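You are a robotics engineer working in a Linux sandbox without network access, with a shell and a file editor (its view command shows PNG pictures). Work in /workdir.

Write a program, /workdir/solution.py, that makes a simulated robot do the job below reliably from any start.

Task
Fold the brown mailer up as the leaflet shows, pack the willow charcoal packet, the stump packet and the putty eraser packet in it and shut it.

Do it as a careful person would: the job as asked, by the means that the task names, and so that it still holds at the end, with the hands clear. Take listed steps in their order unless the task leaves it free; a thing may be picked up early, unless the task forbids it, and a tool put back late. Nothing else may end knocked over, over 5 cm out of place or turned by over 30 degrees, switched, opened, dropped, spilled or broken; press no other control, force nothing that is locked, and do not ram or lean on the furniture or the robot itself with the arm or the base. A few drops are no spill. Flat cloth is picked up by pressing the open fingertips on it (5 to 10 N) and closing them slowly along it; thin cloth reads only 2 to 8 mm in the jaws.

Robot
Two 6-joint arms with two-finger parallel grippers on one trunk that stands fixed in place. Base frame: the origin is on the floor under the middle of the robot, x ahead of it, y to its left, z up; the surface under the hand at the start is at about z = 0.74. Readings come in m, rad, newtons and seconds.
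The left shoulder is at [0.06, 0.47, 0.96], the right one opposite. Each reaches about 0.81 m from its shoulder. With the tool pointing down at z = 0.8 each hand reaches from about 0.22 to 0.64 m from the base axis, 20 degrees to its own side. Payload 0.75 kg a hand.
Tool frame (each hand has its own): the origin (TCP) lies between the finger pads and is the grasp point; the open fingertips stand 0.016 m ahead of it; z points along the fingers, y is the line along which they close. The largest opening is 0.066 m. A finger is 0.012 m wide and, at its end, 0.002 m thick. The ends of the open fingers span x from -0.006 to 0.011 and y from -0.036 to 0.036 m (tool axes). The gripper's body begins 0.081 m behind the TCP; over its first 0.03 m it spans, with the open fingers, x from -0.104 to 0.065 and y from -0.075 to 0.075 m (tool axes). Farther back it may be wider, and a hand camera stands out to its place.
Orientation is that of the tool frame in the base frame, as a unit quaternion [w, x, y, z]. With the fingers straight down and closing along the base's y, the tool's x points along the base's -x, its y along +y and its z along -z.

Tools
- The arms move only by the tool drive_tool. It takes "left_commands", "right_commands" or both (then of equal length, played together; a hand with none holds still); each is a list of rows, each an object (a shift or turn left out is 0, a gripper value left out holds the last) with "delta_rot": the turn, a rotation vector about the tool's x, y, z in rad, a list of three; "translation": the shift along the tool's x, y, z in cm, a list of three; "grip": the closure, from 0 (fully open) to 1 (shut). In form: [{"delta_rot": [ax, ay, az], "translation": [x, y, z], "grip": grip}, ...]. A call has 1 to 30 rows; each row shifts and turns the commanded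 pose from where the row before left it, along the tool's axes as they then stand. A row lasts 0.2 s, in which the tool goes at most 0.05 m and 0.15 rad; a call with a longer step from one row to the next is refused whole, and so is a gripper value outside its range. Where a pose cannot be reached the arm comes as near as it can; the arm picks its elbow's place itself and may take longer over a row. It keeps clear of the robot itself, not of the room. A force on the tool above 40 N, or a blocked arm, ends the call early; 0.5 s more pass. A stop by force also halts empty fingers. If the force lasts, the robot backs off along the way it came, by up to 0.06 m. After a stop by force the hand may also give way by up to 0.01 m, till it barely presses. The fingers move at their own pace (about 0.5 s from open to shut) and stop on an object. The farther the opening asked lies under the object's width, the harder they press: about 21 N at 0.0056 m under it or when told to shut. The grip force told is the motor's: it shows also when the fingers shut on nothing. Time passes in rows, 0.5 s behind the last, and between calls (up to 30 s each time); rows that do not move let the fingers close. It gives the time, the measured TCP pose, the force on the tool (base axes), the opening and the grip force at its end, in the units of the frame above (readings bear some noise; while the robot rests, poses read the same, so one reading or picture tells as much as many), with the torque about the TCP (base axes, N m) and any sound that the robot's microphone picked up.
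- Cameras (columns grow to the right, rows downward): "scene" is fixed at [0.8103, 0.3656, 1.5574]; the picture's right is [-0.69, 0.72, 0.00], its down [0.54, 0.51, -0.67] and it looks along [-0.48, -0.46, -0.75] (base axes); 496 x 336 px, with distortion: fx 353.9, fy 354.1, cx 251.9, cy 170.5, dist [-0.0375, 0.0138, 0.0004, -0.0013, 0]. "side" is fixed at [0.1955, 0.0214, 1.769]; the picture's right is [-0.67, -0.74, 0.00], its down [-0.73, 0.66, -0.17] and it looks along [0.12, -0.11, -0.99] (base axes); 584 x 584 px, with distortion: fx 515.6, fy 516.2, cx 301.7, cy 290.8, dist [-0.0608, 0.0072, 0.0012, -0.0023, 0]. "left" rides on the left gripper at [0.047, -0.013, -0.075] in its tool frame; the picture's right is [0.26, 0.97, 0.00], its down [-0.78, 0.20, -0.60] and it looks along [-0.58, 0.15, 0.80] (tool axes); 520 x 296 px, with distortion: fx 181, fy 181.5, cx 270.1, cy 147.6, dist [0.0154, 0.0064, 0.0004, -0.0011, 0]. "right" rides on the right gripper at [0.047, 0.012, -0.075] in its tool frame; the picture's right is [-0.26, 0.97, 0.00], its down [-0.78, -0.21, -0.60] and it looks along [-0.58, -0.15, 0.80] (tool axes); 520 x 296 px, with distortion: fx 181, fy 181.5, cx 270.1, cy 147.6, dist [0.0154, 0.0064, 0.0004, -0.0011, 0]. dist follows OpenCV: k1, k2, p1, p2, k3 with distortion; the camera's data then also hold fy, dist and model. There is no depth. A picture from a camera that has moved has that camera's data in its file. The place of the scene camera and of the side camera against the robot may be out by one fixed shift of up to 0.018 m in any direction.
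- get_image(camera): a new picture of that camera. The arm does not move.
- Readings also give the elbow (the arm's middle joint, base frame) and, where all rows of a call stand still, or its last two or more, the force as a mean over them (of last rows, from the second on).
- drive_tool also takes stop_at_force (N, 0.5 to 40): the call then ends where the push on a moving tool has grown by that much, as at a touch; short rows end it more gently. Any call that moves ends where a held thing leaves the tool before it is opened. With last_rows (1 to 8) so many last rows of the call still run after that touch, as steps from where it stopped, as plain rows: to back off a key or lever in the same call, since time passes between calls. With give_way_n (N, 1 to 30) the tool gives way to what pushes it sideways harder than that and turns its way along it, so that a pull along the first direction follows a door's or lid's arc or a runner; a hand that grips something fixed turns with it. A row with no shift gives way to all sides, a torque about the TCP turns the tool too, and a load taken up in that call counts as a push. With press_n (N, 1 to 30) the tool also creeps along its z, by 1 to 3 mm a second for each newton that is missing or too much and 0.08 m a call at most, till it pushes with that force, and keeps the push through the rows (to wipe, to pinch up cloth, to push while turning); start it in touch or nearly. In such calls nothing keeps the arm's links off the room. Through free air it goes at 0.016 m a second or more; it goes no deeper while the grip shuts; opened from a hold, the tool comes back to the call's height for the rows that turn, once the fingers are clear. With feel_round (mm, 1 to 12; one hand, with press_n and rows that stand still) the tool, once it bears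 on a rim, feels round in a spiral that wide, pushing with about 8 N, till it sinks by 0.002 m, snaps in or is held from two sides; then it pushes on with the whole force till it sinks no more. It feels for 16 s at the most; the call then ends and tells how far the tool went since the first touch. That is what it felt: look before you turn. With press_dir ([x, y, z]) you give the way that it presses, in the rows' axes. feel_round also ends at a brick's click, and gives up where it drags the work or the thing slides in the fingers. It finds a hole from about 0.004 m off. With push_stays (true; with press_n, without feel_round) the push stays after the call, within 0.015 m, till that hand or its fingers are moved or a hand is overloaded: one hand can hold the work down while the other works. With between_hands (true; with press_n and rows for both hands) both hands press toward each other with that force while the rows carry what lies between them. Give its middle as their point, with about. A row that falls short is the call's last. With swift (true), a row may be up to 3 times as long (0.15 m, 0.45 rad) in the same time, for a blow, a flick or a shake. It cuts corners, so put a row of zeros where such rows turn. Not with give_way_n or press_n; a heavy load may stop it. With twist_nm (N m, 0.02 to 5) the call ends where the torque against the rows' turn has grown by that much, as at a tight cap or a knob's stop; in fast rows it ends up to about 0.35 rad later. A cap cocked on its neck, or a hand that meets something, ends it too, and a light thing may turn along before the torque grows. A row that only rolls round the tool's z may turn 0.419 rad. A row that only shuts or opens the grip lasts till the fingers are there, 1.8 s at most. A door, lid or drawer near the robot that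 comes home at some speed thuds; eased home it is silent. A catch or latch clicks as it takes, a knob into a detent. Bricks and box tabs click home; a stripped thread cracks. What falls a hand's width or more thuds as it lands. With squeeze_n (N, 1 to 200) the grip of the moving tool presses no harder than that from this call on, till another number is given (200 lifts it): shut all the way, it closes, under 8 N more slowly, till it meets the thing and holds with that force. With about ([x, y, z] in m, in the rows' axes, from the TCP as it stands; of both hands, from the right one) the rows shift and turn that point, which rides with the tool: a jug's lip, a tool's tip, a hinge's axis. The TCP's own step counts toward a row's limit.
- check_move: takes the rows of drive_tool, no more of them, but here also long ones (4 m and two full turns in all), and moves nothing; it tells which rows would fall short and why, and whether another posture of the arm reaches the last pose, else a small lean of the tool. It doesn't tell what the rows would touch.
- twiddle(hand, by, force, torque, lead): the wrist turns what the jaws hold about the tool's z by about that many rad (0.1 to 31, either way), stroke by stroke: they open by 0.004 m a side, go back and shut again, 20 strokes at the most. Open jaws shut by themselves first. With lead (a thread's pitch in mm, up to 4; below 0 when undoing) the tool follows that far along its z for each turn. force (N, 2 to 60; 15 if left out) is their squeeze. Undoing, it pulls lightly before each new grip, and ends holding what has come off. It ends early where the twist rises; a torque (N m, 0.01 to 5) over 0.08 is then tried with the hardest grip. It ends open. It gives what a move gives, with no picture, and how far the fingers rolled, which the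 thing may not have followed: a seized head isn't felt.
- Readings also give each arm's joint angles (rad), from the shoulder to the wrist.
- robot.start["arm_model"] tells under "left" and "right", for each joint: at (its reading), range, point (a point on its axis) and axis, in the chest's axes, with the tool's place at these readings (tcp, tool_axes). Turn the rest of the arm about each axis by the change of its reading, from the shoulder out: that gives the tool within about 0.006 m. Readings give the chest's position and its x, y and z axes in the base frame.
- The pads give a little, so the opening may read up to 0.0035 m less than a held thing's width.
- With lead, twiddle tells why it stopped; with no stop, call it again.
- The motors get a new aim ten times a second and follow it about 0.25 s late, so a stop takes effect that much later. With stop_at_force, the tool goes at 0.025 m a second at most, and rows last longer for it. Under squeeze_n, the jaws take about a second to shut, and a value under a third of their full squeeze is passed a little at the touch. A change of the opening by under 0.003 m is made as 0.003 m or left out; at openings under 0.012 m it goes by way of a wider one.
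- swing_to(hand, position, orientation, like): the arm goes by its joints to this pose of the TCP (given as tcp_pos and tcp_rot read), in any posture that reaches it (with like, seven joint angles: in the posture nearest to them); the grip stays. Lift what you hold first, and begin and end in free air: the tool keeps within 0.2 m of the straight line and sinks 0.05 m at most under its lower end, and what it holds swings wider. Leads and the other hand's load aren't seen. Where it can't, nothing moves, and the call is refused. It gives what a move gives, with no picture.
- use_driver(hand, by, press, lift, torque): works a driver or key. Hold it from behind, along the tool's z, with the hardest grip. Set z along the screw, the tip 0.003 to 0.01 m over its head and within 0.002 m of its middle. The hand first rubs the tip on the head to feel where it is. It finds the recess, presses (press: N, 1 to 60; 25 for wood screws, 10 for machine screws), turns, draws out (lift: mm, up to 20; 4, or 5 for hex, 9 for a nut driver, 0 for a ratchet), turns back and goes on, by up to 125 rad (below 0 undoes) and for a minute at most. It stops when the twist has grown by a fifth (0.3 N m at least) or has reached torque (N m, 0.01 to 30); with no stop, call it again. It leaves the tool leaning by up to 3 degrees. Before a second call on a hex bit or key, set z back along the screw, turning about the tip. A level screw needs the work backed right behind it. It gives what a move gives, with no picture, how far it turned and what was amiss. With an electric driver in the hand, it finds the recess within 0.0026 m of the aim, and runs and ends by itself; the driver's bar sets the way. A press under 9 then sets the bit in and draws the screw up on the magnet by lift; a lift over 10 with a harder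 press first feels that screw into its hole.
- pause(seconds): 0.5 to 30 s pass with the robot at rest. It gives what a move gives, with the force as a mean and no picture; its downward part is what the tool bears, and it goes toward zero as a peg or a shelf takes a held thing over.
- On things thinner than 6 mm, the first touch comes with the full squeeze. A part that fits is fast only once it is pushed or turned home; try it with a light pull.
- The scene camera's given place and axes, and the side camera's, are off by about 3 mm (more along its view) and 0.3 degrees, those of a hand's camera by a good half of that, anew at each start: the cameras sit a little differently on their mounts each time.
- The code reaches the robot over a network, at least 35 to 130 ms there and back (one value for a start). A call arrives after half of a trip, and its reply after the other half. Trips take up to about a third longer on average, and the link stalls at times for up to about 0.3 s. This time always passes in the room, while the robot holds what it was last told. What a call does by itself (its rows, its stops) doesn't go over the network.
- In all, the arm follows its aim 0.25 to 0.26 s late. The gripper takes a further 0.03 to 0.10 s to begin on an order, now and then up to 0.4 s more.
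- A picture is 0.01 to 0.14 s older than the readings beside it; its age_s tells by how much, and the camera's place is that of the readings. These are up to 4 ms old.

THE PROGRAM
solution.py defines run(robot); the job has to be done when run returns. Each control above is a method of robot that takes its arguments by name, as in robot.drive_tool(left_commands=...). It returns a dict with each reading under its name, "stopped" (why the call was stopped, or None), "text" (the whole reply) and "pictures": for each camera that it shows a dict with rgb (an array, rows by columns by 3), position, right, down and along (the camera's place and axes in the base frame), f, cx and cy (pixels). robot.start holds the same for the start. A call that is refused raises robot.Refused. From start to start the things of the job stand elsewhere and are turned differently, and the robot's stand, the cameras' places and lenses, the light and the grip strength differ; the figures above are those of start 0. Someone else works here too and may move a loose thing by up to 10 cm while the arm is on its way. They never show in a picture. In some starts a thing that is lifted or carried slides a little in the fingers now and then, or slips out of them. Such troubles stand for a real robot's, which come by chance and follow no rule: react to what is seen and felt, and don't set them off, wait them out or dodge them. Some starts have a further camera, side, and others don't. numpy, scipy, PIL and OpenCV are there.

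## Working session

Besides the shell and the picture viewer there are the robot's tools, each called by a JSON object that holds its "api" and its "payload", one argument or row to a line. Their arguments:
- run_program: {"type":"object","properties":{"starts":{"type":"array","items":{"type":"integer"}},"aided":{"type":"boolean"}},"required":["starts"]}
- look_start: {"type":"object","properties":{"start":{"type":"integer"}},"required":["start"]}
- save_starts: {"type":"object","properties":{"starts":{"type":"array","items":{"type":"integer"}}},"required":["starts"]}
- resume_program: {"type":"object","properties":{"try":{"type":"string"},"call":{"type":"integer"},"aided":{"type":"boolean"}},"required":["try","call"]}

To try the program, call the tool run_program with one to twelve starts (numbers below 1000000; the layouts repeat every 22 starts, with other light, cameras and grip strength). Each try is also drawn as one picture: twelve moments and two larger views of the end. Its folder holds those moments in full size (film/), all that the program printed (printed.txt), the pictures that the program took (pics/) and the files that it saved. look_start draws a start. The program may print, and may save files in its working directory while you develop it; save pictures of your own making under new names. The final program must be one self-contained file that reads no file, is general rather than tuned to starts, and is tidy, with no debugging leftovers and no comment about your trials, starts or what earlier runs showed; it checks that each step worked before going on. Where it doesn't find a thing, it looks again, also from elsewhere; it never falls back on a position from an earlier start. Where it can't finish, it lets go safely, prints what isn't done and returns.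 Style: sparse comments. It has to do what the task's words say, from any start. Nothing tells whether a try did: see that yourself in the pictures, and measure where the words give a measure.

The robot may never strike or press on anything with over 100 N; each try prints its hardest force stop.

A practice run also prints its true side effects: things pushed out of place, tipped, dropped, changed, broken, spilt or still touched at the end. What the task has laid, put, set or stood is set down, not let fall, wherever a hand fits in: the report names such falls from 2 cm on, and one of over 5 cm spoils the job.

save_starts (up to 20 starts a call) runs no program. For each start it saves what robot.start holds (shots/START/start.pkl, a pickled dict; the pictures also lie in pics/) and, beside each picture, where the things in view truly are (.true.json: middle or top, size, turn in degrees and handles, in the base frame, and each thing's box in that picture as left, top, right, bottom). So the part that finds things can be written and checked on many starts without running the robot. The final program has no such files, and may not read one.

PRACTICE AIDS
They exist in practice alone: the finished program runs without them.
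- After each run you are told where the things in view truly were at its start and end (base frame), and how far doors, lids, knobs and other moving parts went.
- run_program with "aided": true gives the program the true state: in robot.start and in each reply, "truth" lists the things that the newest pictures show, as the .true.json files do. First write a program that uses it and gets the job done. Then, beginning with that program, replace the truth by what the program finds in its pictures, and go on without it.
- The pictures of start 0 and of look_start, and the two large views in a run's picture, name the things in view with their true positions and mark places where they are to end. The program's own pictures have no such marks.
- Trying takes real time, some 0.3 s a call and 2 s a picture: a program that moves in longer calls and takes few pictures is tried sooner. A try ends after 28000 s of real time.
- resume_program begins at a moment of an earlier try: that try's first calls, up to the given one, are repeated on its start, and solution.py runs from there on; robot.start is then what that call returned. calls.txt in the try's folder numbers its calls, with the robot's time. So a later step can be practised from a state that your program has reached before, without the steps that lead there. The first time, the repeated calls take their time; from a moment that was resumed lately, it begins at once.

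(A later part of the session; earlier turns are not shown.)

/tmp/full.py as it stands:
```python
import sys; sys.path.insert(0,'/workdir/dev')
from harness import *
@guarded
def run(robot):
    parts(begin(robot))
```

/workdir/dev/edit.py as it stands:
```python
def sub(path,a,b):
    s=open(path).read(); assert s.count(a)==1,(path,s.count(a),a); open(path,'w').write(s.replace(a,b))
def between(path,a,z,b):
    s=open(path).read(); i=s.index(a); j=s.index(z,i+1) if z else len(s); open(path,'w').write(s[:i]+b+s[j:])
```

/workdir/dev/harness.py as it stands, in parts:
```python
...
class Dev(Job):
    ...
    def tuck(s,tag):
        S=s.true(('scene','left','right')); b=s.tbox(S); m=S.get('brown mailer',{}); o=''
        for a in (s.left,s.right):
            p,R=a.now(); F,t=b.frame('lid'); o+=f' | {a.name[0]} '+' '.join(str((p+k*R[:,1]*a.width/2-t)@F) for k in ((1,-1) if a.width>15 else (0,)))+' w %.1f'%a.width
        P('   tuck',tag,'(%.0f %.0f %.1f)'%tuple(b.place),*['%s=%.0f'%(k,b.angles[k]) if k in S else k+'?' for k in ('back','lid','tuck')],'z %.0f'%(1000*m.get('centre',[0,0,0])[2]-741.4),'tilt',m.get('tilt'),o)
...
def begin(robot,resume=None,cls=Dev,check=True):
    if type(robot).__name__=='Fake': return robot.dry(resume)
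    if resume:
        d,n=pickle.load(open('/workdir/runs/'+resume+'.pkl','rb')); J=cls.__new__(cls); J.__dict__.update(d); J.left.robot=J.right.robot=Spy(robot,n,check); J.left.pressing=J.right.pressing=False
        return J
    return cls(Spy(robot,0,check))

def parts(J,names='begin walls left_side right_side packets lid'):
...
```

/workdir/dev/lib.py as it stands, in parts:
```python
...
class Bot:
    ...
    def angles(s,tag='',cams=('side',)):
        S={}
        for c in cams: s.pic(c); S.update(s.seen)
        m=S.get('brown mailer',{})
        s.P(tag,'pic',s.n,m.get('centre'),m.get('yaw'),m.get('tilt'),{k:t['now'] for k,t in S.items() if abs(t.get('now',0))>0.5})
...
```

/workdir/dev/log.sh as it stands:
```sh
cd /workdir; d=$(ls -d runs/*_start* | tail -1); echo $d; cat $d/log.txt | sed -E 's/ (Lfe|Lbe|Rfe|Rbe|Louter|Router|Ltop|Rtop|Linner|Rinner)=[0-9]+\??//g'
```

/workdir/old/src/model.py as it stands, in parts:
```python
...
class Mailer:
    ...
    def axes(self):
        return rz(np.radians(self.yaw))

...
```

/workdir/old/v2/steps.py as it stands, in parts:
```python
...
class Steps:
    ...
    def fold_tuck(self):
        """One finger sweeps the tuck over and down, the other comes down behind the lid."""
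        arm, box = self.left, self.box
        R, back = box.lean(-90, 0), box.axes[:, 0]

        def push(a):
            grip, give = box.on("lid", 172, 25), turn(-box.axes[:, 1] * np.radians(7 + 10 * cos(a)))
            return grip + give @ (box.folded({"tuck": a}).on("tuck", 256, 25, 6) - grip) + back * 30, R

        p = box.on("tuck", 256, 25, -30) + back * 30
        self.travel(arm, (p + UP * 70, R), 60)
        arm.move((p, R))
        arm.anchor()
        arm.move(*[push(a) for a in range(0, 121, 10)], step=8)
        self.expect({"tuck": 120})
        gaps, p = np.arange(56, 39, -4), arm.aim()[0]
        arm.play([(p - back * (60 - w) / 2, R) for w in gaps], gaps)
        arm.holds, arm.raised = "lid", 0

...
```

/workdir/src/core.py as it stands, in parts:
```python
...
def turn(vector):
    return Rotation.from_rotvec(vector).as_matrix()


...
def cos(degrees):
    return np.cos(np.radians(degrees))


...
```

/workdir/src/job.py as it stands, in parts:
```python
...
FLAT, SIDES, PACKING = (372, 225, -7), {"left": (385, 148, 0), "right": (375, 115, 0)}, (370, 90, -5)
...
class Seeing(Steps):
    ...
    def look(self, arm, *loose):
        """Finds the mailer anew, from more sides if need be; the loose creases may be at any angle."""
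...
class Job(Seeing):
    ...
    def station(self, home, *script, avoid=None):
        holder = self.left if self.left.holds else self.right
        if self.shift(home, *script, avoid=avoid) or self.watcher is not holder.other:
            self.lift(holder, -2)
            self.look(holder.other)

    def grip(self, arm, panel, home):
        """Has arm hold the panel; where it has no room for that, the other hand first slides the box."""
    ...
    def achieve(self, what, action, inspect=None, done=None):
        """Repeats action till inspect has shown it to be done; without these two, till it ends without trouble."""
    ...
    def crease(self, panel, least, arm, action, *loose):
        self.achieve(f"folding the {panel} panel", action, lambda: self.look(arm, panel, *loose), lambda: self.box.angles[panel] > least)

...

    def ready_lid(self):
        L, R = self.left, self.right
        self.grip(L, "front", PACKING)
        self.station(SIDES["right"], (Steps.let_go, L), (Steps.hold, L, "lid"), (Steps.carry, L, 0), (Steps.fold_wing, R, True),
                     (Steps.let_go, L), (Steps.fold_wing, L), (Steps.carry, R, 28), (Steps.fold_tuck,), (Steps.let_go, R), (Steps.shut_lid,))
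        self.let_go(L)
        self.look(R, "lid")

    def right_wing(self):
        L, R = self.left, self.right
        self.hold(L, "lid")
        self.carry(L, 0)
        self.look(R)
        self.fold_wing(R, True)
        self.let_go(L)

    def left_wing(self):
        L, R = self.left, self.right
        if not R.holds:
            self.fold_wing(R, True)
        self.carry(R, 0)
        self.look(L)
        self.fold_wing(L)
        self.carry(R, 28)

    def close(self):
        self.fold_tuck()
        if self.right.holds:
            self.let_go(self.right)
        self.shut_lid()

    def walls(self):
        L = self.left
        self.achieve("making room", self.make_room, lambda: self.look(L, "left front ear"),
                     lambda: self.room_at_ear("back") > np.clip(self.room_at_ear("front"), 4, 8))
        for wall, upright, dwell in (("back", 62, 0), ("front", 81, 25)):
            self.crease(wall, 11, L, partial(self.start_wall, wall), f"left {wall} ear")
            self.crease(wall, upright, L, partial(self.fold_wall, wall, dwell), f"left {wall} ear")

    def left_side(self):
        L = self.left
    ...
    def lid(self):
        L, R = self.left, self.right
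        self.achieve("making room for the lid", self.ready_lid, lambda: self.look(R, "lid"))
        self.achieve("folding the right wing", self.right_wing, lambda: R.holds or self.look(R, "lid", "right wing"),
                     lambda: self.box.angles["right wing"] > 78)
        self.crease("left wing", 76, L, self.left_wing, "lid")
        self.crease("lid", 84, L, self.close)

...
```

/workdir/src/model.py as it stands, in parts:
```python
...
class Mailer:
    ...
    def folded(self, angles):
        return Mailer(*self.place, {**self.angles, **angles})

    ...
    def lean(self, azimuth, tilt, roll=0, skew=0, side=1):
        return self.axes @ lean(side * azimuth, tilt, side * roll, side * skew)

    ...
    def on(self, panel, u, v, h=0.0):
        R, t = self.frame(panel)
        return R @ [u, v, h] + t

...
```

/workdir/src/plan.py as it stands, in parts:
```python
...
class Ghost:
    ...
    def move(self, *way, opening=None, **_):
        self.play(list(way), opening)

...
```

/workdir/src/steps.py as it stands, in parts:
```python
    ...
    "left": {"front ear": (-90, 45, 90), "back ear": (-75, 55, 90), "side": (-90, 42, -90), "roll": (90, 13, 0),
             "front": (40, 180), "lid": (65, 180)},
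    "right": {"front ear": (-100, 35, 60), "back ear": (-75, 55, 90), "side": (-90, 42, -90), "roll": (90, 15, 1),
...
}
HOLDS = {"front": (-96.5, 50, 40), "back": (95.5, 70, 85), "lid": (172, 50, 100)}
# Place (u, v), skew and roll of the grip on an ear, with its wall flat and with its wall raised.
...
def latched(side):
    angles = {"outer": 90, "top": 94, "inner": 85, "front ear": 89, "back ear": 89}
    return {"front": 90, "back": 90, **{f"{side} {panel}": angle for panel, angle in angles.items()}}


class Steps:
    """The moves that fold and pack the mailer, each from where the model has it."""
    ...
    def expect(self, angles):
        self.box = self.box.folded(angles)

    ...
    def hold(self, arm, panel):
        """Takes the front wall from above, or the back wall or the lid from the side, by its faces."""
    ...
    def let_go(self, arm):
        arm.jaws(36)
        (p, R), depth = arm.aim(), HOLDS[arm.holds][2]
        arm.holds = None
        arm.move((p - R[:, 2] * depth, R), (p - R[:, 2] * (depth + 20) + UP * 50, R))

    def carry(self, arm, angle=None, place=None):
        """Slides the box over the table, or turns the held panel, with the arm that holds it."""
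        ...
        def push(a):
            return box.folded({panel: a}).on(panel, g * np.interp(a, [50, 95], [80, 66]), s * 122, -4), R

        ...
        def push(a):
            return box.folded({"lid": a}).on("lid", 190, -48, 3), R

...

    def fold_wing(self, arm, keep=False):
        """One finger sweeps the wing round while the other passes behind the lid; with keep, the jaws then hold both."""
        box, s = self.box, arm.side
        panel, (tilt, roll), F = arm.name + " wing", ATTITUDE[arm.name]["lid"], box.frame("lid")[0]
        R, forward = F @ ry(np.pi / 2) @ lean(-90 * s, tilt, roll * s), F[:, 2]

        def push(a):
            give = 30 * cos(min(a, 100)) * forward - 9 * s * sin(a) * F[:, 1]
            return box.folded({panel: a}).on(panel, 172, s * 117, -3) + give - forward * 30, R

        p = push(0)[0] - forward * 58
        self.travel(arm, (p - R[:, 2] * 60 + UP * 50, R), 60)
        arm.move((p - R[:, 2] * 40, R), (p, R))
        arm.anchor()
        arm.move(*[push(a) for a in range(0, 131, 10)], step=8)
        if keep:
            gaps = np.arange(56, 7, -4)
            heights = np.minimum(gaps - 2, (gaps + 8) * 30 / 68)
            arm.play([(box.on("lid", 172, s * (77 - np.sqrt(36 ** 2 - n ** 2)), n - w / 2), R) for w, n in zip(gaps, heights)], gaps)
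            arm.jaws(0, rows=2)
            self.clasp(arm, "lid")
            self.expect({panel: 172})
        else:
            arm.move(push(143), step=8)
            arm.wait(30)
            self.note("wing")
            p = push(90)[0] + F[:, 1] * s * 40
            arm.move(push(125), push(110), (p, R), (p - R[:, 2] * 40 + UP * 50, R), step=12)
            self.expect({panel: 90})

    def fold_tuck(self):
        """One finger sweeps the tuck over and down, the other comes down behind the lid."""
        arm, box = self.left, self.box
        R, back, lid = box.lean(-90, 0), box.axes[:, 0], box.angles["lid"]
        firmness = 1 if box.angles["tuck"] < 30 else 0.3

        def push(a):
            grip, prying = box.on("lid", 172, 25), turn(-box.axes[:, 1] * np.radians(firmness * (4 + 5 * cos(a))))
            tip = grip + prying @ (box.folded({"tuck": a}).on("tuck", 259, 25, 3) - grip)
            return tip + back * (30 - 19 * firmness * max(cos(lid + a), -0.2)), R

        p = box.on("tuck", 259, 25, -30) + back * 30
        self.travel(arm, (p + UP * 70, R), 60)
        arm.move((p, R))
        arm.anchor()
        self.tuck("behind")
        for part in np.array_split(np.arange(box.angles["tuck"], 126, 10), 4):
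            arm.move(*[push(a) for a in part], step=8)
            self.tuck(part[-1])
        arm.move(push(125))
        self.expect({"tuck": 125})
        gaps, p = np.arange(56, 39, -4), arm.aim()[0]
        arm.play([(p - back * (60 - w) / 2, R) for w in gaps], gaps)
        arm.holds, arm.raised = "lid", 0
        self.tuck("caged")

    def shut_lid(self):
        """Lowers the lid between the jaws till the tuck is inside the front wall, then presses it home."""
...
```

{"api": "resume_program", "payload": {
  "try": "082_start6",
  "call": 633,
  "aided": true
}}

```text
start 6: the program ran to its end; ended at 1016 s after 138 calls; force stops 0; side effects: none; picture: runs/084_start6/film.png
truly, at the start (base frame, m): brown mailer middle [0.311, 0.045, 0.741], turned -90.0 degrees; willow charcoal packet middle [0.506, -0.397, 0.766], turned -151.0 degrees; brown mailer inside top [0.315, 0.045, 0.743], turned -90.0 degrees; stump packet middle [0.464, -0.323, 0.766], turned -151.0 degrees; putty eraser packet middle [0.422, -0.249, 0.766], turned -151.0 degrees; brown mailer front wall middle [0.229, 0.045, 0.741], turned to 0.0 degrees (shut 90.0, open 0.0); brown mailer right front ear middle [0.23, -0.063, 0.741], turned to -0.0 degrees (shut 90.0, open 0.0); brown mailer right outer wall middle [0.311, -0.075, 0.741], turned to -0.0 degrees (shut 90.0, open 0.0); brown mailer right wall top middle [0.311, -0.11, 0.741], turned to -0.0 degrees (shut 90.0, open 0.0); brown mailer back wall middle [0.395, 0.044, 0.741], turned to -0.0 degrees (shut 90.0, open 0.0); brown mailer right back ear middle [0.393, -0.063, 0.741], turned to 0.0 degrees (shut 90.0, open 0.0); brown mailer right inner wall middle [0.311, -0.144, 0.741], turned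 to -0.0 degrees (shut 90.0, open 0.0); brown mailer left front ear middle [0.23, 0.152, 0.741], turned to -0.0 degrees (shut 90.0, open 0.0); brown mailer left outer wall middle [0.311, 0.165, 0.741], turned to -0.0 degrees (shut 90.0, open 0.0); brown mailer left back ear middle [0.393, 0.152, 0.741], turned to 0.0 degrees (shut 90.0, open 0.0); brown mailer lid middle [0.476, 0.044, 0.741], turned to -0.0 degrees (shut 90.0, open 0.0)
truly, at the end (base frame, m): brown mailer middle [0.379, 0.107, 0.741], turned -94.0 degrees; willow charcoal packet middle [0.366, 0.113, 0.751], turned 85.0 degrees; brown mailer inside top [0.383, 0.106, 0.743], turned -94.0 degrees; stump packet middle [0.368, 0.115, 0.767], turned 85.0 degrees; putty eraser packet middle [0.371, 0.116, 0.783], turned 84.0 degrees; brown mailer right lid wing middle [0.371, 0.035, 0.816], turned to 103.2 degrees (shut 90.0, open 0.0); brown mailer right wall top middle [0.373, 0.022, 0.804], turned to 94.3 degrees (shut 90.0, open 0.0); brown mailer tuck flap middle [0.327, 0.111, 0.88], turned to -0.4 degrees (shut 90.0, open 0.0); brown mailer right outer wall middle [0.372, 0.018, 0.773], turned to 89.6 degrees (shut 90.0, open 0.0); brown mailer right inner wall middle [0.373, 0.026, 0.773], turned to 85.1 degrees (shut 90.0, open 0.0); brown mailer left lid wing middle [0.382, 0.184, 0.815], turned to 89.6 degrees (shut 90.0, open 0.0); brown mailer lid middle [0.39, 0.106, 0.834], turned to 53.3 degrees (shut 90.0, open 0.0); brown mailer left wall top middle [0.386, 0.192, 0.804], turned to 94.7 degrees (shut 90.0, open 0.0); brown mailer left outer wall middle [0.386, 0.195, 0.773], turned to 89.6 degrees (shut 90.0, open 0.0); brown mailer left inner wall middle [0.386, 0.188, 0.773],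 turned to 84.6 degrees (shut 90.0, open 0.0); brown mailer front wall middle [0.328, 0.111, 0.773], turned to 90.5 degrees (shut 90.0, open 0.0)
truly, parts that move: brown mailer front wall turns from 90 (shut) to 0 (open) degrees: 0 at the start, 0 to 90.5 on the way, 90.5 at the end; brown mailer right front ear turns from 90 (shut) to 0 (open) degrees: -0 at the start, -0 to -0 on the way, -0 at the end; brown mailer right outer wall turns from 90 (shut) to 0 (open) degrees: -0 at the start, -0 to 89.6 on the way, 89.6 at the end; brown mailer right wall top turns from 90 (shut) to 0 (open) degrees: -0 at the start, -0 to 94.3 on the way, 94.3 at the end; brown mailer back wall turns from 90 (shut) to 0 (open) degrees: -0 at the start, -0 to 91.2 on the way, 90.6 at the end; brown mailer right back ear turns from 90 (shut) to 0 (open) degrees: 0 at the start, 0 to 0 on the way, 0 at the end; brown mailer right inner wall turns from 90 (shut) to 0 (open) degrees: -0 at the start, -0 to 85.1 on the way, 85.1 at the end; brown mailer left front ear turns from 90 (shut) to 0 (open) degrees: -0 at the start, -0 to 89.4 on the way, 89.4 at the end
```

```bash
sh /workdir/dev/log.sh
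```

```text
runs/084_start6
station [378.1  94.1  -7.8] 21.30
look r #638 t869 (378 93 -7.8) ag 0.82 | z 1 tilt 0 err [ 1.4  0.  -0.4] 
look r #646 t874 (376 96 -7.7) lid=-39 ag 0.80 | z 1 tilt 0 err [ 0.4 -0.5 -0.2] 
look r #660 t886 (379 98 -7.0) ag 0.76 | z 2 tilt 2 err [ 2.7  0.4 -0.1] 
look l #680 t920 (384 100 -7.9) ag 0.60 | z 3 tilt 2 err [ 3.8 -0.7 -0.6] lid+4
    wing #691 (385 100 -8.6) back=91 lid=-5 Lwing=150 Rwing=172 | l at [ 59.8  45.3 117.7] err [ 1.1  3.  -4.2] w 60.1 | r at [ 51.7 -43.1 118.1] err [ 6.  -0.5 -3.8] w 6.6
look l #698 t976 (385 98 -9.5) Lwing=93 lid=25 ag 0.76 | z 3 tilt 3 err [ 4.1 -2.1 -0.3] lid+4 Lwing+4
   tuck behind (381 101 -9.6) back=91 lid=22 tuck=-0 z 3 tilt 3  | l [233.7  20.9 -81.5] [256.8  21.4 -26.4] w 59.7 | r [169.8 -42.1   2.1] w 6.6
   tuck 30.0 (376 103 -7.1) back=91 lid=33 tuck=14 z 5 tilt 3  | l [217.5  23.8 -41.9] [250.8  25.4   7.6] w 59.7 | r [172.1 -40.9  -0.6] w 7.8
   tuck 60.0 (378 99 -7.0) back=91 lid=40 tuck=11 z 6 tilt 4  | l [193.7  25.2 -47.5] [232.7  27.   -2.3] w 59.7 | r [171.6 -39.3  -4.5] w 9.0
   tuck 90.0 (377 99 -7.1) back=90 lid=42 tuck=2 z 4 tilt 2  | l [173.4  23.  -49.5] [213.1  25.   -4.4] w 60.1 | r [168.6 -40.9  -2.4] w 8.6
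   tuck 120.0 (387 94 -8.3) back=90 lid=47 tuck=2 z 4 tilt 4  | l [164.9  20.6 -50.2] [208.2  22.4  -8. ] w 60.5 | r [165.2 -42.2  -2.9] w 9.0
   tuck caged (391 91 -8.8) back=90 lid=49 tuck=2 z 6 tilt 6  | l [177.1  21.5 -39.6] [206.7  22.5 -11.9] w 40.6 | r [164.4 -42.2  -5. ] w 9.0
   tuck tuck in (393 95 -6.9) back=91 lid=81 tuck=1 z -0 tilt 0  | l [164.3  26.7 -27.4] [195.7  27.8  -2.3] w 40.2 | r [ 177.7 -150.2 -136.9] [ 206.8 -150.3 -115.9] w 35.9
   tuck 68 (390 97 -5.4) back=91 lid=84 tuck=1 z 1 tilt 0  | l [170.3  28.7 -17.4] [207.3  30.9  -1.9] w 40.2 | r [ 172.  -152.1 -139.6] [ 202.1 -151.3 -120.1] w 35.9
   tuck 78 (390 97 -5.2) back=91 lid=84 tuck=1 z 1 tilt 0  | l [172.2  27.8  -8. ] [224.5  31.3  -0.4] w 53.0 | r [ 170.8 -152.2 -140.1] [ 201.1 -151.3 -120.8] w 35.9
   tuck 88 (390 97 -5.2) back=91 lid=86 tuck=1 z -0 tilt 0  | l [173.6  27.6   0. ] [228.9  31.1  -6.9] w 55.8 | r [ 167.3 -152.4 -141.6] [ 198.  -151.5 -123.1] w 35.9
   tuck 98 (390 97 -5.1) back=90 lid=89 tuck=-0 z -0 tilt 0  | l [172.9  26.9  -0. ] [227.1  30.4  -8.5] w 55.0 | r [ 163.  -152.6 -143.9] [ 194.4 -151.6 -126.7] w 35.9
located 0.86 0.31 1.03 0.78 3.00
look l #770 t1014 (390 97 -5.0) lid=54 tuck=-1 ag 0.86 | z -0 tilt 0 err [ 1.  -0.2  0.2] Lwing+5 Rwing-3
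```

```bash
cd /workdir
cat > /tmp/e.py <<'E'
import sys; sys.path.insert(0,'dev')
from edit import *
S='src/steps.py'; J='src/job.py'
sub(S,'''"front": (40, 180), "lid": (65, 180)},''','''"front": (40, 180), "lid": (65, 180), "tuck": (70, 180)},''')
sub(S,'''"lid": (172, 50, 100)}''','''"lid": (172, 50, 100), "tuck": (254, 40, 60)}''')
sub(S,'''        firmness = 1 if box.angles["tuck"] < 30 else 0.3
''','')
sub(S,'''            grip, prying = box.on("lid", 172, 25), turn(-box.axes[:, 1] * np.radians(firmness * (4 + 5 * cos(a))))
            tip = grip + prying @ (box.folded({"tuck": a}).on("tuck", 259, 25, 3) - grip)
            return tip + back * (30 - 19 * firmness * max(cos(lid + a), -0.2)), R
''','''            return box.folded({"tuck": a}).on("tuck", 257, 25, 4) + back * 30, R
''')
sub(S,'''        R, back, lid = box.lean(-90, 0), box.axes[:, 0], box.angles["lid"]''','''        R, back = box.lean(-90, 0), box.axes[:, 0]''')
sub(S,'''box.on("tuck", 259, 25, -30)''','''box.on("tuck", 257, 25, -30)''')
sub(S,'''np.array_split(np.arange(box.angles["tuck"], 126, 10), 4)''','''np.array_split(np.linspace(box.angles["tuck"], 125, 8), 2)''')
sub(S,'''        arm.move(push(125))
''','')
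sub(S,'''    def fold_wing(self''','''    def bend_tuck(self):
        """Creases the tuck by its faces, while the other hand holds the lid."""
        arm = self.left
        self.hold(arm, "tuck")
        self.tuck("held")
        self.carry(arm, 70)
        self.tuck("half")
        self.carry(arm, 138)
        self.tuck("over")
        self.carry(arm, 62)
        self.let_go(arm)

    def fold_wing(self''')
between(J,'''    def ready_lid(self):''','''    def walls(self):''','''    def ready_lid(self):
        L, R = self.left, self.right
        self.grip(L, "front", PACKING)
        self.station(SIDES["right"], (Steps.let_go, L), (Steps.hold, R, "lid"), (Steps.bend_tuck,), (Steps.hold, L, "lid"), (Steps.let_go, R),
                     (Steps.carry, L, 0), (Steps.fold_wing, R, True), (Steps.let_go, L), (Steps.fold_wing, L), (Steps.carry, R, 28),
                     (Steps.fold_tuck,), (Steps.let_go, R), (Steps.shut_lid,))
        self.let_go(L)
        self.look(R, "lid")

    def start_tuck(self):
        if not self.right.holds:
            self.hold(self.right, "lid")
        self.look(self.left, "lid")
        self.bend_tuck()

    def right_wing(self):
        """Sets the lid upright; the right hand then folds its wing and holds the two together."""
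        L, R = self.left, self.right
        self.hold(L, "lid" if self.box.angles["left wing"] < 20 else "tuck")
        if R.holds:
            self.let_go(R)
        L.holds = "lid"
        self.carry(L, 0)
        self.look(R)
        self.fold_wing(R, True)
        self.let_go(L)

    def left_wing(self):
        L, R = self.left, self.right
        if not R.holds:
            self.right_wing()
        self.carry(R, 0)
        self.look(L)
        self.fold_wing(L)
        self.carry(R, 28)

    def close(self):
        L, R = self.left, self.right
        if not R.holds:
            self.right_wing()
            self.carry(R, 28)
            self.look(L, "tuck")
        self.fold_tuck()
        self.let_go(R)
        self.shut_lid()

''')
sub(J,'''        self.achieve("folding the right wing"''','''        self.crease("tuck", 35, L, self.start_tuck, "lid")
        self.achieve("folding the right wing"''')
sub(J,'''self.crease("left wing", 76, L, self.left_wing, "lid")''','''self.crease("left wing", 76, L, self.left_wing, "lid", "tuck")''')
sub(J,'''self.crease("lid", 84, L, self.close)''','''self.crease("lid", 84, L, self.close, "tuck")''')
E
python3 /tmp/e.py; python3 dev/dry.py 6,13,18 /tmp/full.py -s -v
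```

```text
start 6[348 256 -21] 15 ; [348 256 -21] 21 ; [390 148   0] 17 ; [390 148   0] 8 ; [390 148   0] 12 ; [376 148   0] 17 ; [376 148   0] 16 ; [376 112   0] 16 ; [376 112   0] 15 ; [376 112   0] 14 ; [362 112   0] 17 ; [362 112   0] 27 ; 1 22 180 15 ; [376  94  -7] 18 ; 1 22 180 15 ; [376  94  -7] 18 ; 1 22 180 15 ; [376  94  -7] 18 ; [376  94  -7] 26
  margins 15 21 17 8 12 17 16 16 15 14 17 27 15 18 15 18 15 18 26 time 953
    back start_wall/shift/carry | card>rail 1 [80. -3. 21.]
    back crease/achieve/fold_wall | table 5 lump
    bending the lid back achieve/open_lid/bend_lid | card>rail 0 [121. -48.  93.]; card>cam 0 [119. -48.  99.]; card>motor 1 [124. -48.  87.]
    packing the willow charcoal packet transfer/put/set_down | card>rail 1 [-3.  5. 15.]
start 13[390 220 -14] 15 ; [390 220 -14] 14 ; [390 220 -14] 16 ; [390 220 -14] 16 ; [390 220 -14] 15 ; [348 112  -7] 15 ; [334 130   0] 14 ; [334 130   0] 14 ; [334 130   0] 14 ; [362 112   0] 17 ; [362 112   0] 27 ; 1 22 180 15 ; [376  94  -7] 18 ; 1 22 180 14 ; [362  94  -7] 14 ; 3 34 180 12 ; [376 112  14] 12 ; [362 112  -7] 15
  margins 15 14 16 16 15 15 14 14 14 17 27 15 18 14 14 12 12 15 time 968
    back crease/achieve/fold_wall | table 5 lump
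    rolling in the left wall station/shift/carry | card>lump 1 [71. 30. 44.]; card>cam 1 [ 63. -10.  45.]; card>motor 0 [68. 16. 45.]; card>rail 0 [ 60. -30.  45.]
    right back ear station/shift/carry | card>rail 0 [-32.  39.  46.]
    bending the lid back achieve/open_lid/bend_lid | card>rail 0 [121. -48.  93.]; card>cam 0 [119. -48.  99.]; card>motor 1 [124. -48.  87.]
    packing the willow charcoal packet transfer/put/set_down | card>rail 1 [-3.  5. 15.]
start 18[362 220 -21] 16 ; [362 220 -21] 21 ; [376 220 -21] 11 ; [320 220  -7] 18 ; [320 220  -7] 16 ; [320 166  -7] 4 ; [432 202 -35] 7 ; [320 220   0] 10 ; [320 220   0] 10 ; [348 130  14] 9 ; [334 130   0] 17 ; 1 22 180 15 ; [320  94  -7] 17 ; 1 22 180 15 ; [320 112  -7] 16 ; 8 22 180 6 ; [320 130 -14] 6 ; [320 202  -7] 15
  margins 16 21 11 18 16 4 7 10 10 9 17 15 17 15 16 6 6 15 time 957
    back crease/achieve/fold_wall | table 5 lump
    rolling in the left wall station/shift/carry | card>motor 2 [ 47. -23.  45.]; card>rail 2 [ 47. -30.  45.]; card>lump 1 [ 49. -43.  45.]
    rolling in the left wall action/at_side/roll_side | room 5 [190. 230. 830.]
    rolling in the left wall achieve/action/let_go | room 3 [349. -67. 776.]
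    right front ear station/shift/carry | card>rail 1 [23. 54. 46.]
    bending the lid back achieve/open_lid/bend_lid | card>rail 0 [121. -48.  93.]; card>cam 0 [119. -48.  99.]; card>motor 1 [124. -48.  87.]
    packing the willow charcoal packet transfer/put/set_down | card>rail 1 [-3.  5. 15.]
```

```bash
cd /workdir; cat > solution.py <<'E'
import sys; sys.path.insert(0,'/workdir/dev')
from harness import *
@guarded
def run(robot):
    J=begin(robot,'082_start6/packets'); L,R=J.left,J.right
    for n in ('left','right'): J.expect(latched(n)); J.fixed|=set(latched(n))
    parts(J,'lid')
E
```

```text
(no output)
```

{"api": "resume_program", "payload": {
  "try": "082_start6",
  "call": 633,
  "aided": true
}}

```text
start 6: the program ran to its end; ended at 1181 s after 249 calls; force stops 0; side effects: none; picture: runs/085_start6/film.png
truly, at the start (base frame, m): brown mailer middle [0.311, 0.045, 0.741], turned -90.0 degrees; willow charcoal packet middle [0.506, -0.397, 0.766], turned -151.0 degrees; brown mailer inside top [0.315, 0.045, 0.743], turned -90.0 degrees; stump packet middle [0.464, -0.323, 0.766], turned -151.0 degrees; putty eraser packet middle [0.422, -0.249, 0.766], turned -151.0 degrees; brown mailer front wall middle [0.229, 0.045, 0.741], turned to 0.0 degrees (shut 90.0, open 0.0); brown mailer right front ear middle [0.23, -0.063, 0.741], turned to -0.0 degrees (shut 90.0, open 0.0); brown mailer right outer wall middle [0.311, -0.075, 0.741], turned to -0.0 degrees (shut 90.0, open 0.0); brown mailer right wall top middle [0.311, -0.11, 0.741], turned to -0.0 degrees (shut 90.0, open 0.0); brown mailer back wall middle [0.395, 0.044, 0.741], turned to -0.0 degrees (shut 90.0, open 0.0); brown mailer right back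 ear middle [0.393, -0.063, 0.741], turned to 0.0 degrees (shut 90.0, open 0.0); brown mailer right inner wall middle [0.311, -0.144, 0.741], turned to -0.0 degrees (shut 90.0, open 0.0); brown mailer left front ear middle [0.23, 0.152, 0.741], turned to -0.0 degrees (shut 90.0, open 0.0); brown mailer left outer wall middle [0.311, 0.165, 0.741], turned to -0.0 degrees (shut 90.0, open 0.0); brown mailer left back ear middle [0.393, 0.152, 0.741], turned to 0.0 degrees (shut 90.0, open 0.0); brown mailer lid middle [0.476, 0.044, 0.741], turned to -0.0 degrees (shut 90.0, open 0.0)
truly, at the end (base frame, m): brown mailer middle [0.38, 0.11, 0.741], turned -105.0 degrees; willow charcoal packet middle [0.367, 0.117, 0.751], turned 75.0 degrees; brown mailer inside top [0.383, 0.109, 0.743], turned -105.0 degrees; stump packet middle [0.369, 0.119, 0.767], turned 74.0 degrees; putty eraser packet middle [0.369, 0.12, 0.783], turned 74.0 degrees; goods board middle [0.464, -0.323, 0.749], turned -151.0 degrees; brown mailer left wall top middle [0.401, 0.192, 0.804], turned to 94.7 degrees (shut 90.0, open 0.0)
truly, parts that move: brown mailer front wall turns from 90 (shut) to 0 (open) degrees: 0 at the start, 0 to 89.6 on the way, 89.2 at the end; brown mailer right front ear turns from 90 (shut) to 0 (open) degrees: -0 at the start, -0 to 89.4 on the way, 89.4 at the end; brown mailer right outer wall turns from 90 (shut) to 0 (open) degrees: -0 at the start, -0 to 89.6 on the way, 89.6 at the end; brown mailer right wall top turns from 90 (shut) to 0 (open) degrees: -0 at the start, -0 to 94.3 on the way, 94.2 at the end; brown mailer back wall turns from 90 (shut) to 0 (open) degrees: -0 at the start, -0 to 91.2 on the way, 91.2 at the end; brown mailer right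 back ear turns from 90 (shut) to 0 (open) degrees: 0 at the start, 0 to 89.4 on the way, 89.4 at the end; brown mailer right inner wall turns from 90 (shut) to 0 (open) degrees: -0 at the start, -0 to 85.1 on the way, 85.1 at the end; brown mailer left front ear turns from 90 (shut) to 0 (open) degrees: -0 at the start, -0 to 89.4 on the way, 89.4 at the end
folding the left wing panel: the left arm was held up: None
```

```bash
sh /workdir/dev/log.sh
```

```text
runs/085_start6
station [378.1  94.1  -7.8] 22.06
look r #638 t869 (378 93 -7.7) ag 0.82 | z 1 tilt 0 err [ 1.6 -0.1 -0.3] 
look r #646 t874 (377 95 -7.6) lid=-39 ag 0.81 | z 1 tilt 0 err [ 0.9 -0.3 -0.3] 
look l #658 t891 (378 96 -7.5) lid=-39 ag 0.70 | z 1 tilt 0 err [ 1.5 -0.  -0.3] 
   tuck held (376 96 -7.2) back=90 lid=-39 tuck=-1 z 1 tilt 0  | l [256.   39.1  -2.4] w 2.0 | r [173.5 -50.5  -0.7] w 2.0
   tuck half (379 96 -7.7) back=90 lid=-38 tuck=68 z 1 tilt 1  | l [231.4  38.7  36.9] w 2.0 | r [173.4 -50.7  -1.8] w 2.0
   tuck over (380 96 -8.2) back=90 lid=-38 tuck=136 z 1 tilt 1  | l [181.1  39.3  27.4] w 2.0 | r [173.6 -50.5  -1.9] w 2.0
look l #691 t925 (382 97 -8.2) tuck=47 lid=-42 ag 0.67 | z 1 tilt 0 err [ 2.2  0.4 -0.1] lid-3 tuck-16
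look r #713 t953 (385 97 -8.7) ag 0.64 | z 3 tilt 1 err [ 1.6  0.7 -0.6] tuck-16
look l #733 t987 (391 98 -8.9) ag 0.73 | z 2 tilt 1 err [ 3.4 -0.4 -0.4] lid+4 tuck-22
TROUBLE #740 folding the left wing panel | Trouble('the left arm was held up: None') ['left_wing:397', 'fold_wing:361', 'move:242', 'play:232', 'drive:225']
located 0.78 1.10 3.00 0.59 0.26
look l #762 t1023 (384 100 -12.4) Lwing=20 lid=-13 tuck=61 ag 0.78 | z -0 tilt 0 err [ 1.5  0.4 -0.2] Rwing+68
look r #776 t1045 (384 101 -12.5) ag 0.66 | z 3 tilt 2 err [3.7 0.8 0.1] lid+7 tuck-4 Rwing+68
look l #796 t1073 (389 99 -13.4) ag 0.67 | z 3 tilt 3 err [ 5.7 -2.5 -0.8] lid+6 tuck-3
    wing #807 (390 99 -14.4) back=91 lid=-5 tuck=64 Lwing=152 Rwing=172 | l at [ 61.   46.6 119.8] err [ 2.2  4.5 -2.1] w 60.1 | r at [ 50.7 -39.7 119.6] err [ 6.4  0.3 -2.3] w 6.6
look l #814 t1129 (390 99 -14.0) Lwing=92 lid=25 tuck=67 ag 0.80 | z 3 tilt 2 err [ 3.6 -1.6  0.2] tuck+3
   tuck behind (386 101 -14.3) back=91 lid=23 tuck=64 z 3 tilt 2  | l [231.9  28.5 -30.2] [256.6  28.3  24.1] w 59.7 | r [168.2 -39.4   1.3] w 6.6
   tuck 91.91060295867601 (386 100 -14.3) back=91 lid=24 tuck=104 z 2 tilt 1  | l [181.4  24.9 -17. ] [207.1  24.7  37.4] w 60.1 | r [167.5 -38.9   1.8] w 6.6
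   tuck 125.0 (388 98 -14.9) back=91 lid=24 tuck=132 z 1 tilt 1  | l [161.5  23.2 -21.7] [187.8  22.6  32.4] w 60.1 | r [166.4 -39.1   1.6] w 6.6
   tuck caged (391 98 -16.6) back=91 lid=24 tuck=130 z 1 tilt 0  | l [170.4  24.2  -2.9] [187.8  22.7  33.7] w 40.6 | r [166.  -39.3   1.3] w 6.6
   tuck tuck in (392 98 -17.4) back=91 lid=53 tuck=128 z -0 tilt 0  | l [171.9  23.4  -0.9] [188.   21.2  36.4] w 40.6 | r [ 221.3 -150.7 -101.7] [ 237.1 -153.6  -69.6] w 35.9
   tuck 68 (391 99 -15.9) back=91 lid=63 tuck=116 z -0 tilt 0  | l [172.7  23.   -0.8] [202.4  21.8  27.5] w 41.0 | r [ 202.7 -152.9 -118.8] [ 224.2 -154.9  -90.1] w 35.9
   tuck 78 (390 100 -15.3) back=91 lid=72 tuck=103 z -0 tilt 0  | l [170.   22.4  -0.2] [219.7  21.   18.3] w 53.0 | r [ 182.9 -153.8 -131.4] [ 208.7 -155.5 -106.5] w 35.9
   tuck 88 (390 101 -15.3) back=91 lid=83 tuck=96 z -0 tilt 0  | l [169.3  22.3   0.1] [225.   21.2  -3.5] w 55.8 | r [ 158.  -154.1 -141.7] [ 187.8 -155.7 -121.8] w 35.9
   tuck 98 (390 101 -15.2) back=91 lid=92 tuck=88 z -0 tilt 0  | l [169.7  22.4  -0. ] [223.7  21.3 -12.1] w 55.4 | r [ 136.3 -154.3 -146.8] [ 168.8 -155.9 -131.6] w 35.9
located 0.84 0.61 5.44 2.89 3.00
located 0.76 0.84 5.38 2.95 3.00
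look l #877 t1169 (390 101 -15.3) lid=93 tuck=90 ag 0.76 | z -0 tilt 0 err [ 0.3  0.1 -0.1] Rwing-3
SAVED lid call 878
FINISHED t1169
```

```bash
cd /workdir; sed -n 350,364p src/steps.py; grep -n "" runs/085_start6/calls.txt | sed -n '722,746p' | grep -v check | cut -d: -f2 | tr '\n' ';'; ls runs/085_start6/film; cat runs/085_start6/film/*.txt 2>/dev/null | head
```

```text
        panel, (tilt, roll), F = arm.name + " wing", ATTITUDE[arm.name]["lid"], box.frame("lid")[0]
        R, forward = F @ ry(np.pi / 2) @ lean(-90 * s, tilt, roll * s), F[:, 2]

        def push(a):
            give = 30 * cos(min(a, 100)) * forward - 9 * s * sin(a) * F[:, 1]
            return box.folded({panel: a}).on(panel, 172, s * 117, -3) + give - forward * 30, R

        p = push(0)[0] - forward * 58
        self.travel(arm, (p - R[:, 2] * 60 + UP * 50, R), 60)
        arm.move((p - R[:, 2] * 40, R), (p, R))
        arm.anchor()
        arm.move(*[push(a) for a in range(0, 131, 10)], step=8)
        if keep:
            gaps = np.arange(56, 7, -4)
            heights = np.minimum(gaps - 2, (gaps + 8) * 30 / 68)
722 969.3 s drive_tool;724 975.2 s drive_tool;726 976.7 s drive_tool;728 978.8 s drive_tool;730 981.1 s drive_tool;732 986.6 s drive_tool;733 986.8 s get_image;734 987.1 s get_image;736 993.4 s drive_tool;738 995.1 s drive_tool;740 1000.4 s drive_tool;742 1001.9 s drive_tool;744 1003.2 s drive_tool;746 1004.5 s drive_tool;00_866s.png
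01_869s.png
02_904s.png
03_913s.png
04_953s.png
05_1046s.png
06_1118s.png
07_1136s.png
08_1140s.png
09_1149s.png
10_1155s.png
11_1181s.png
```

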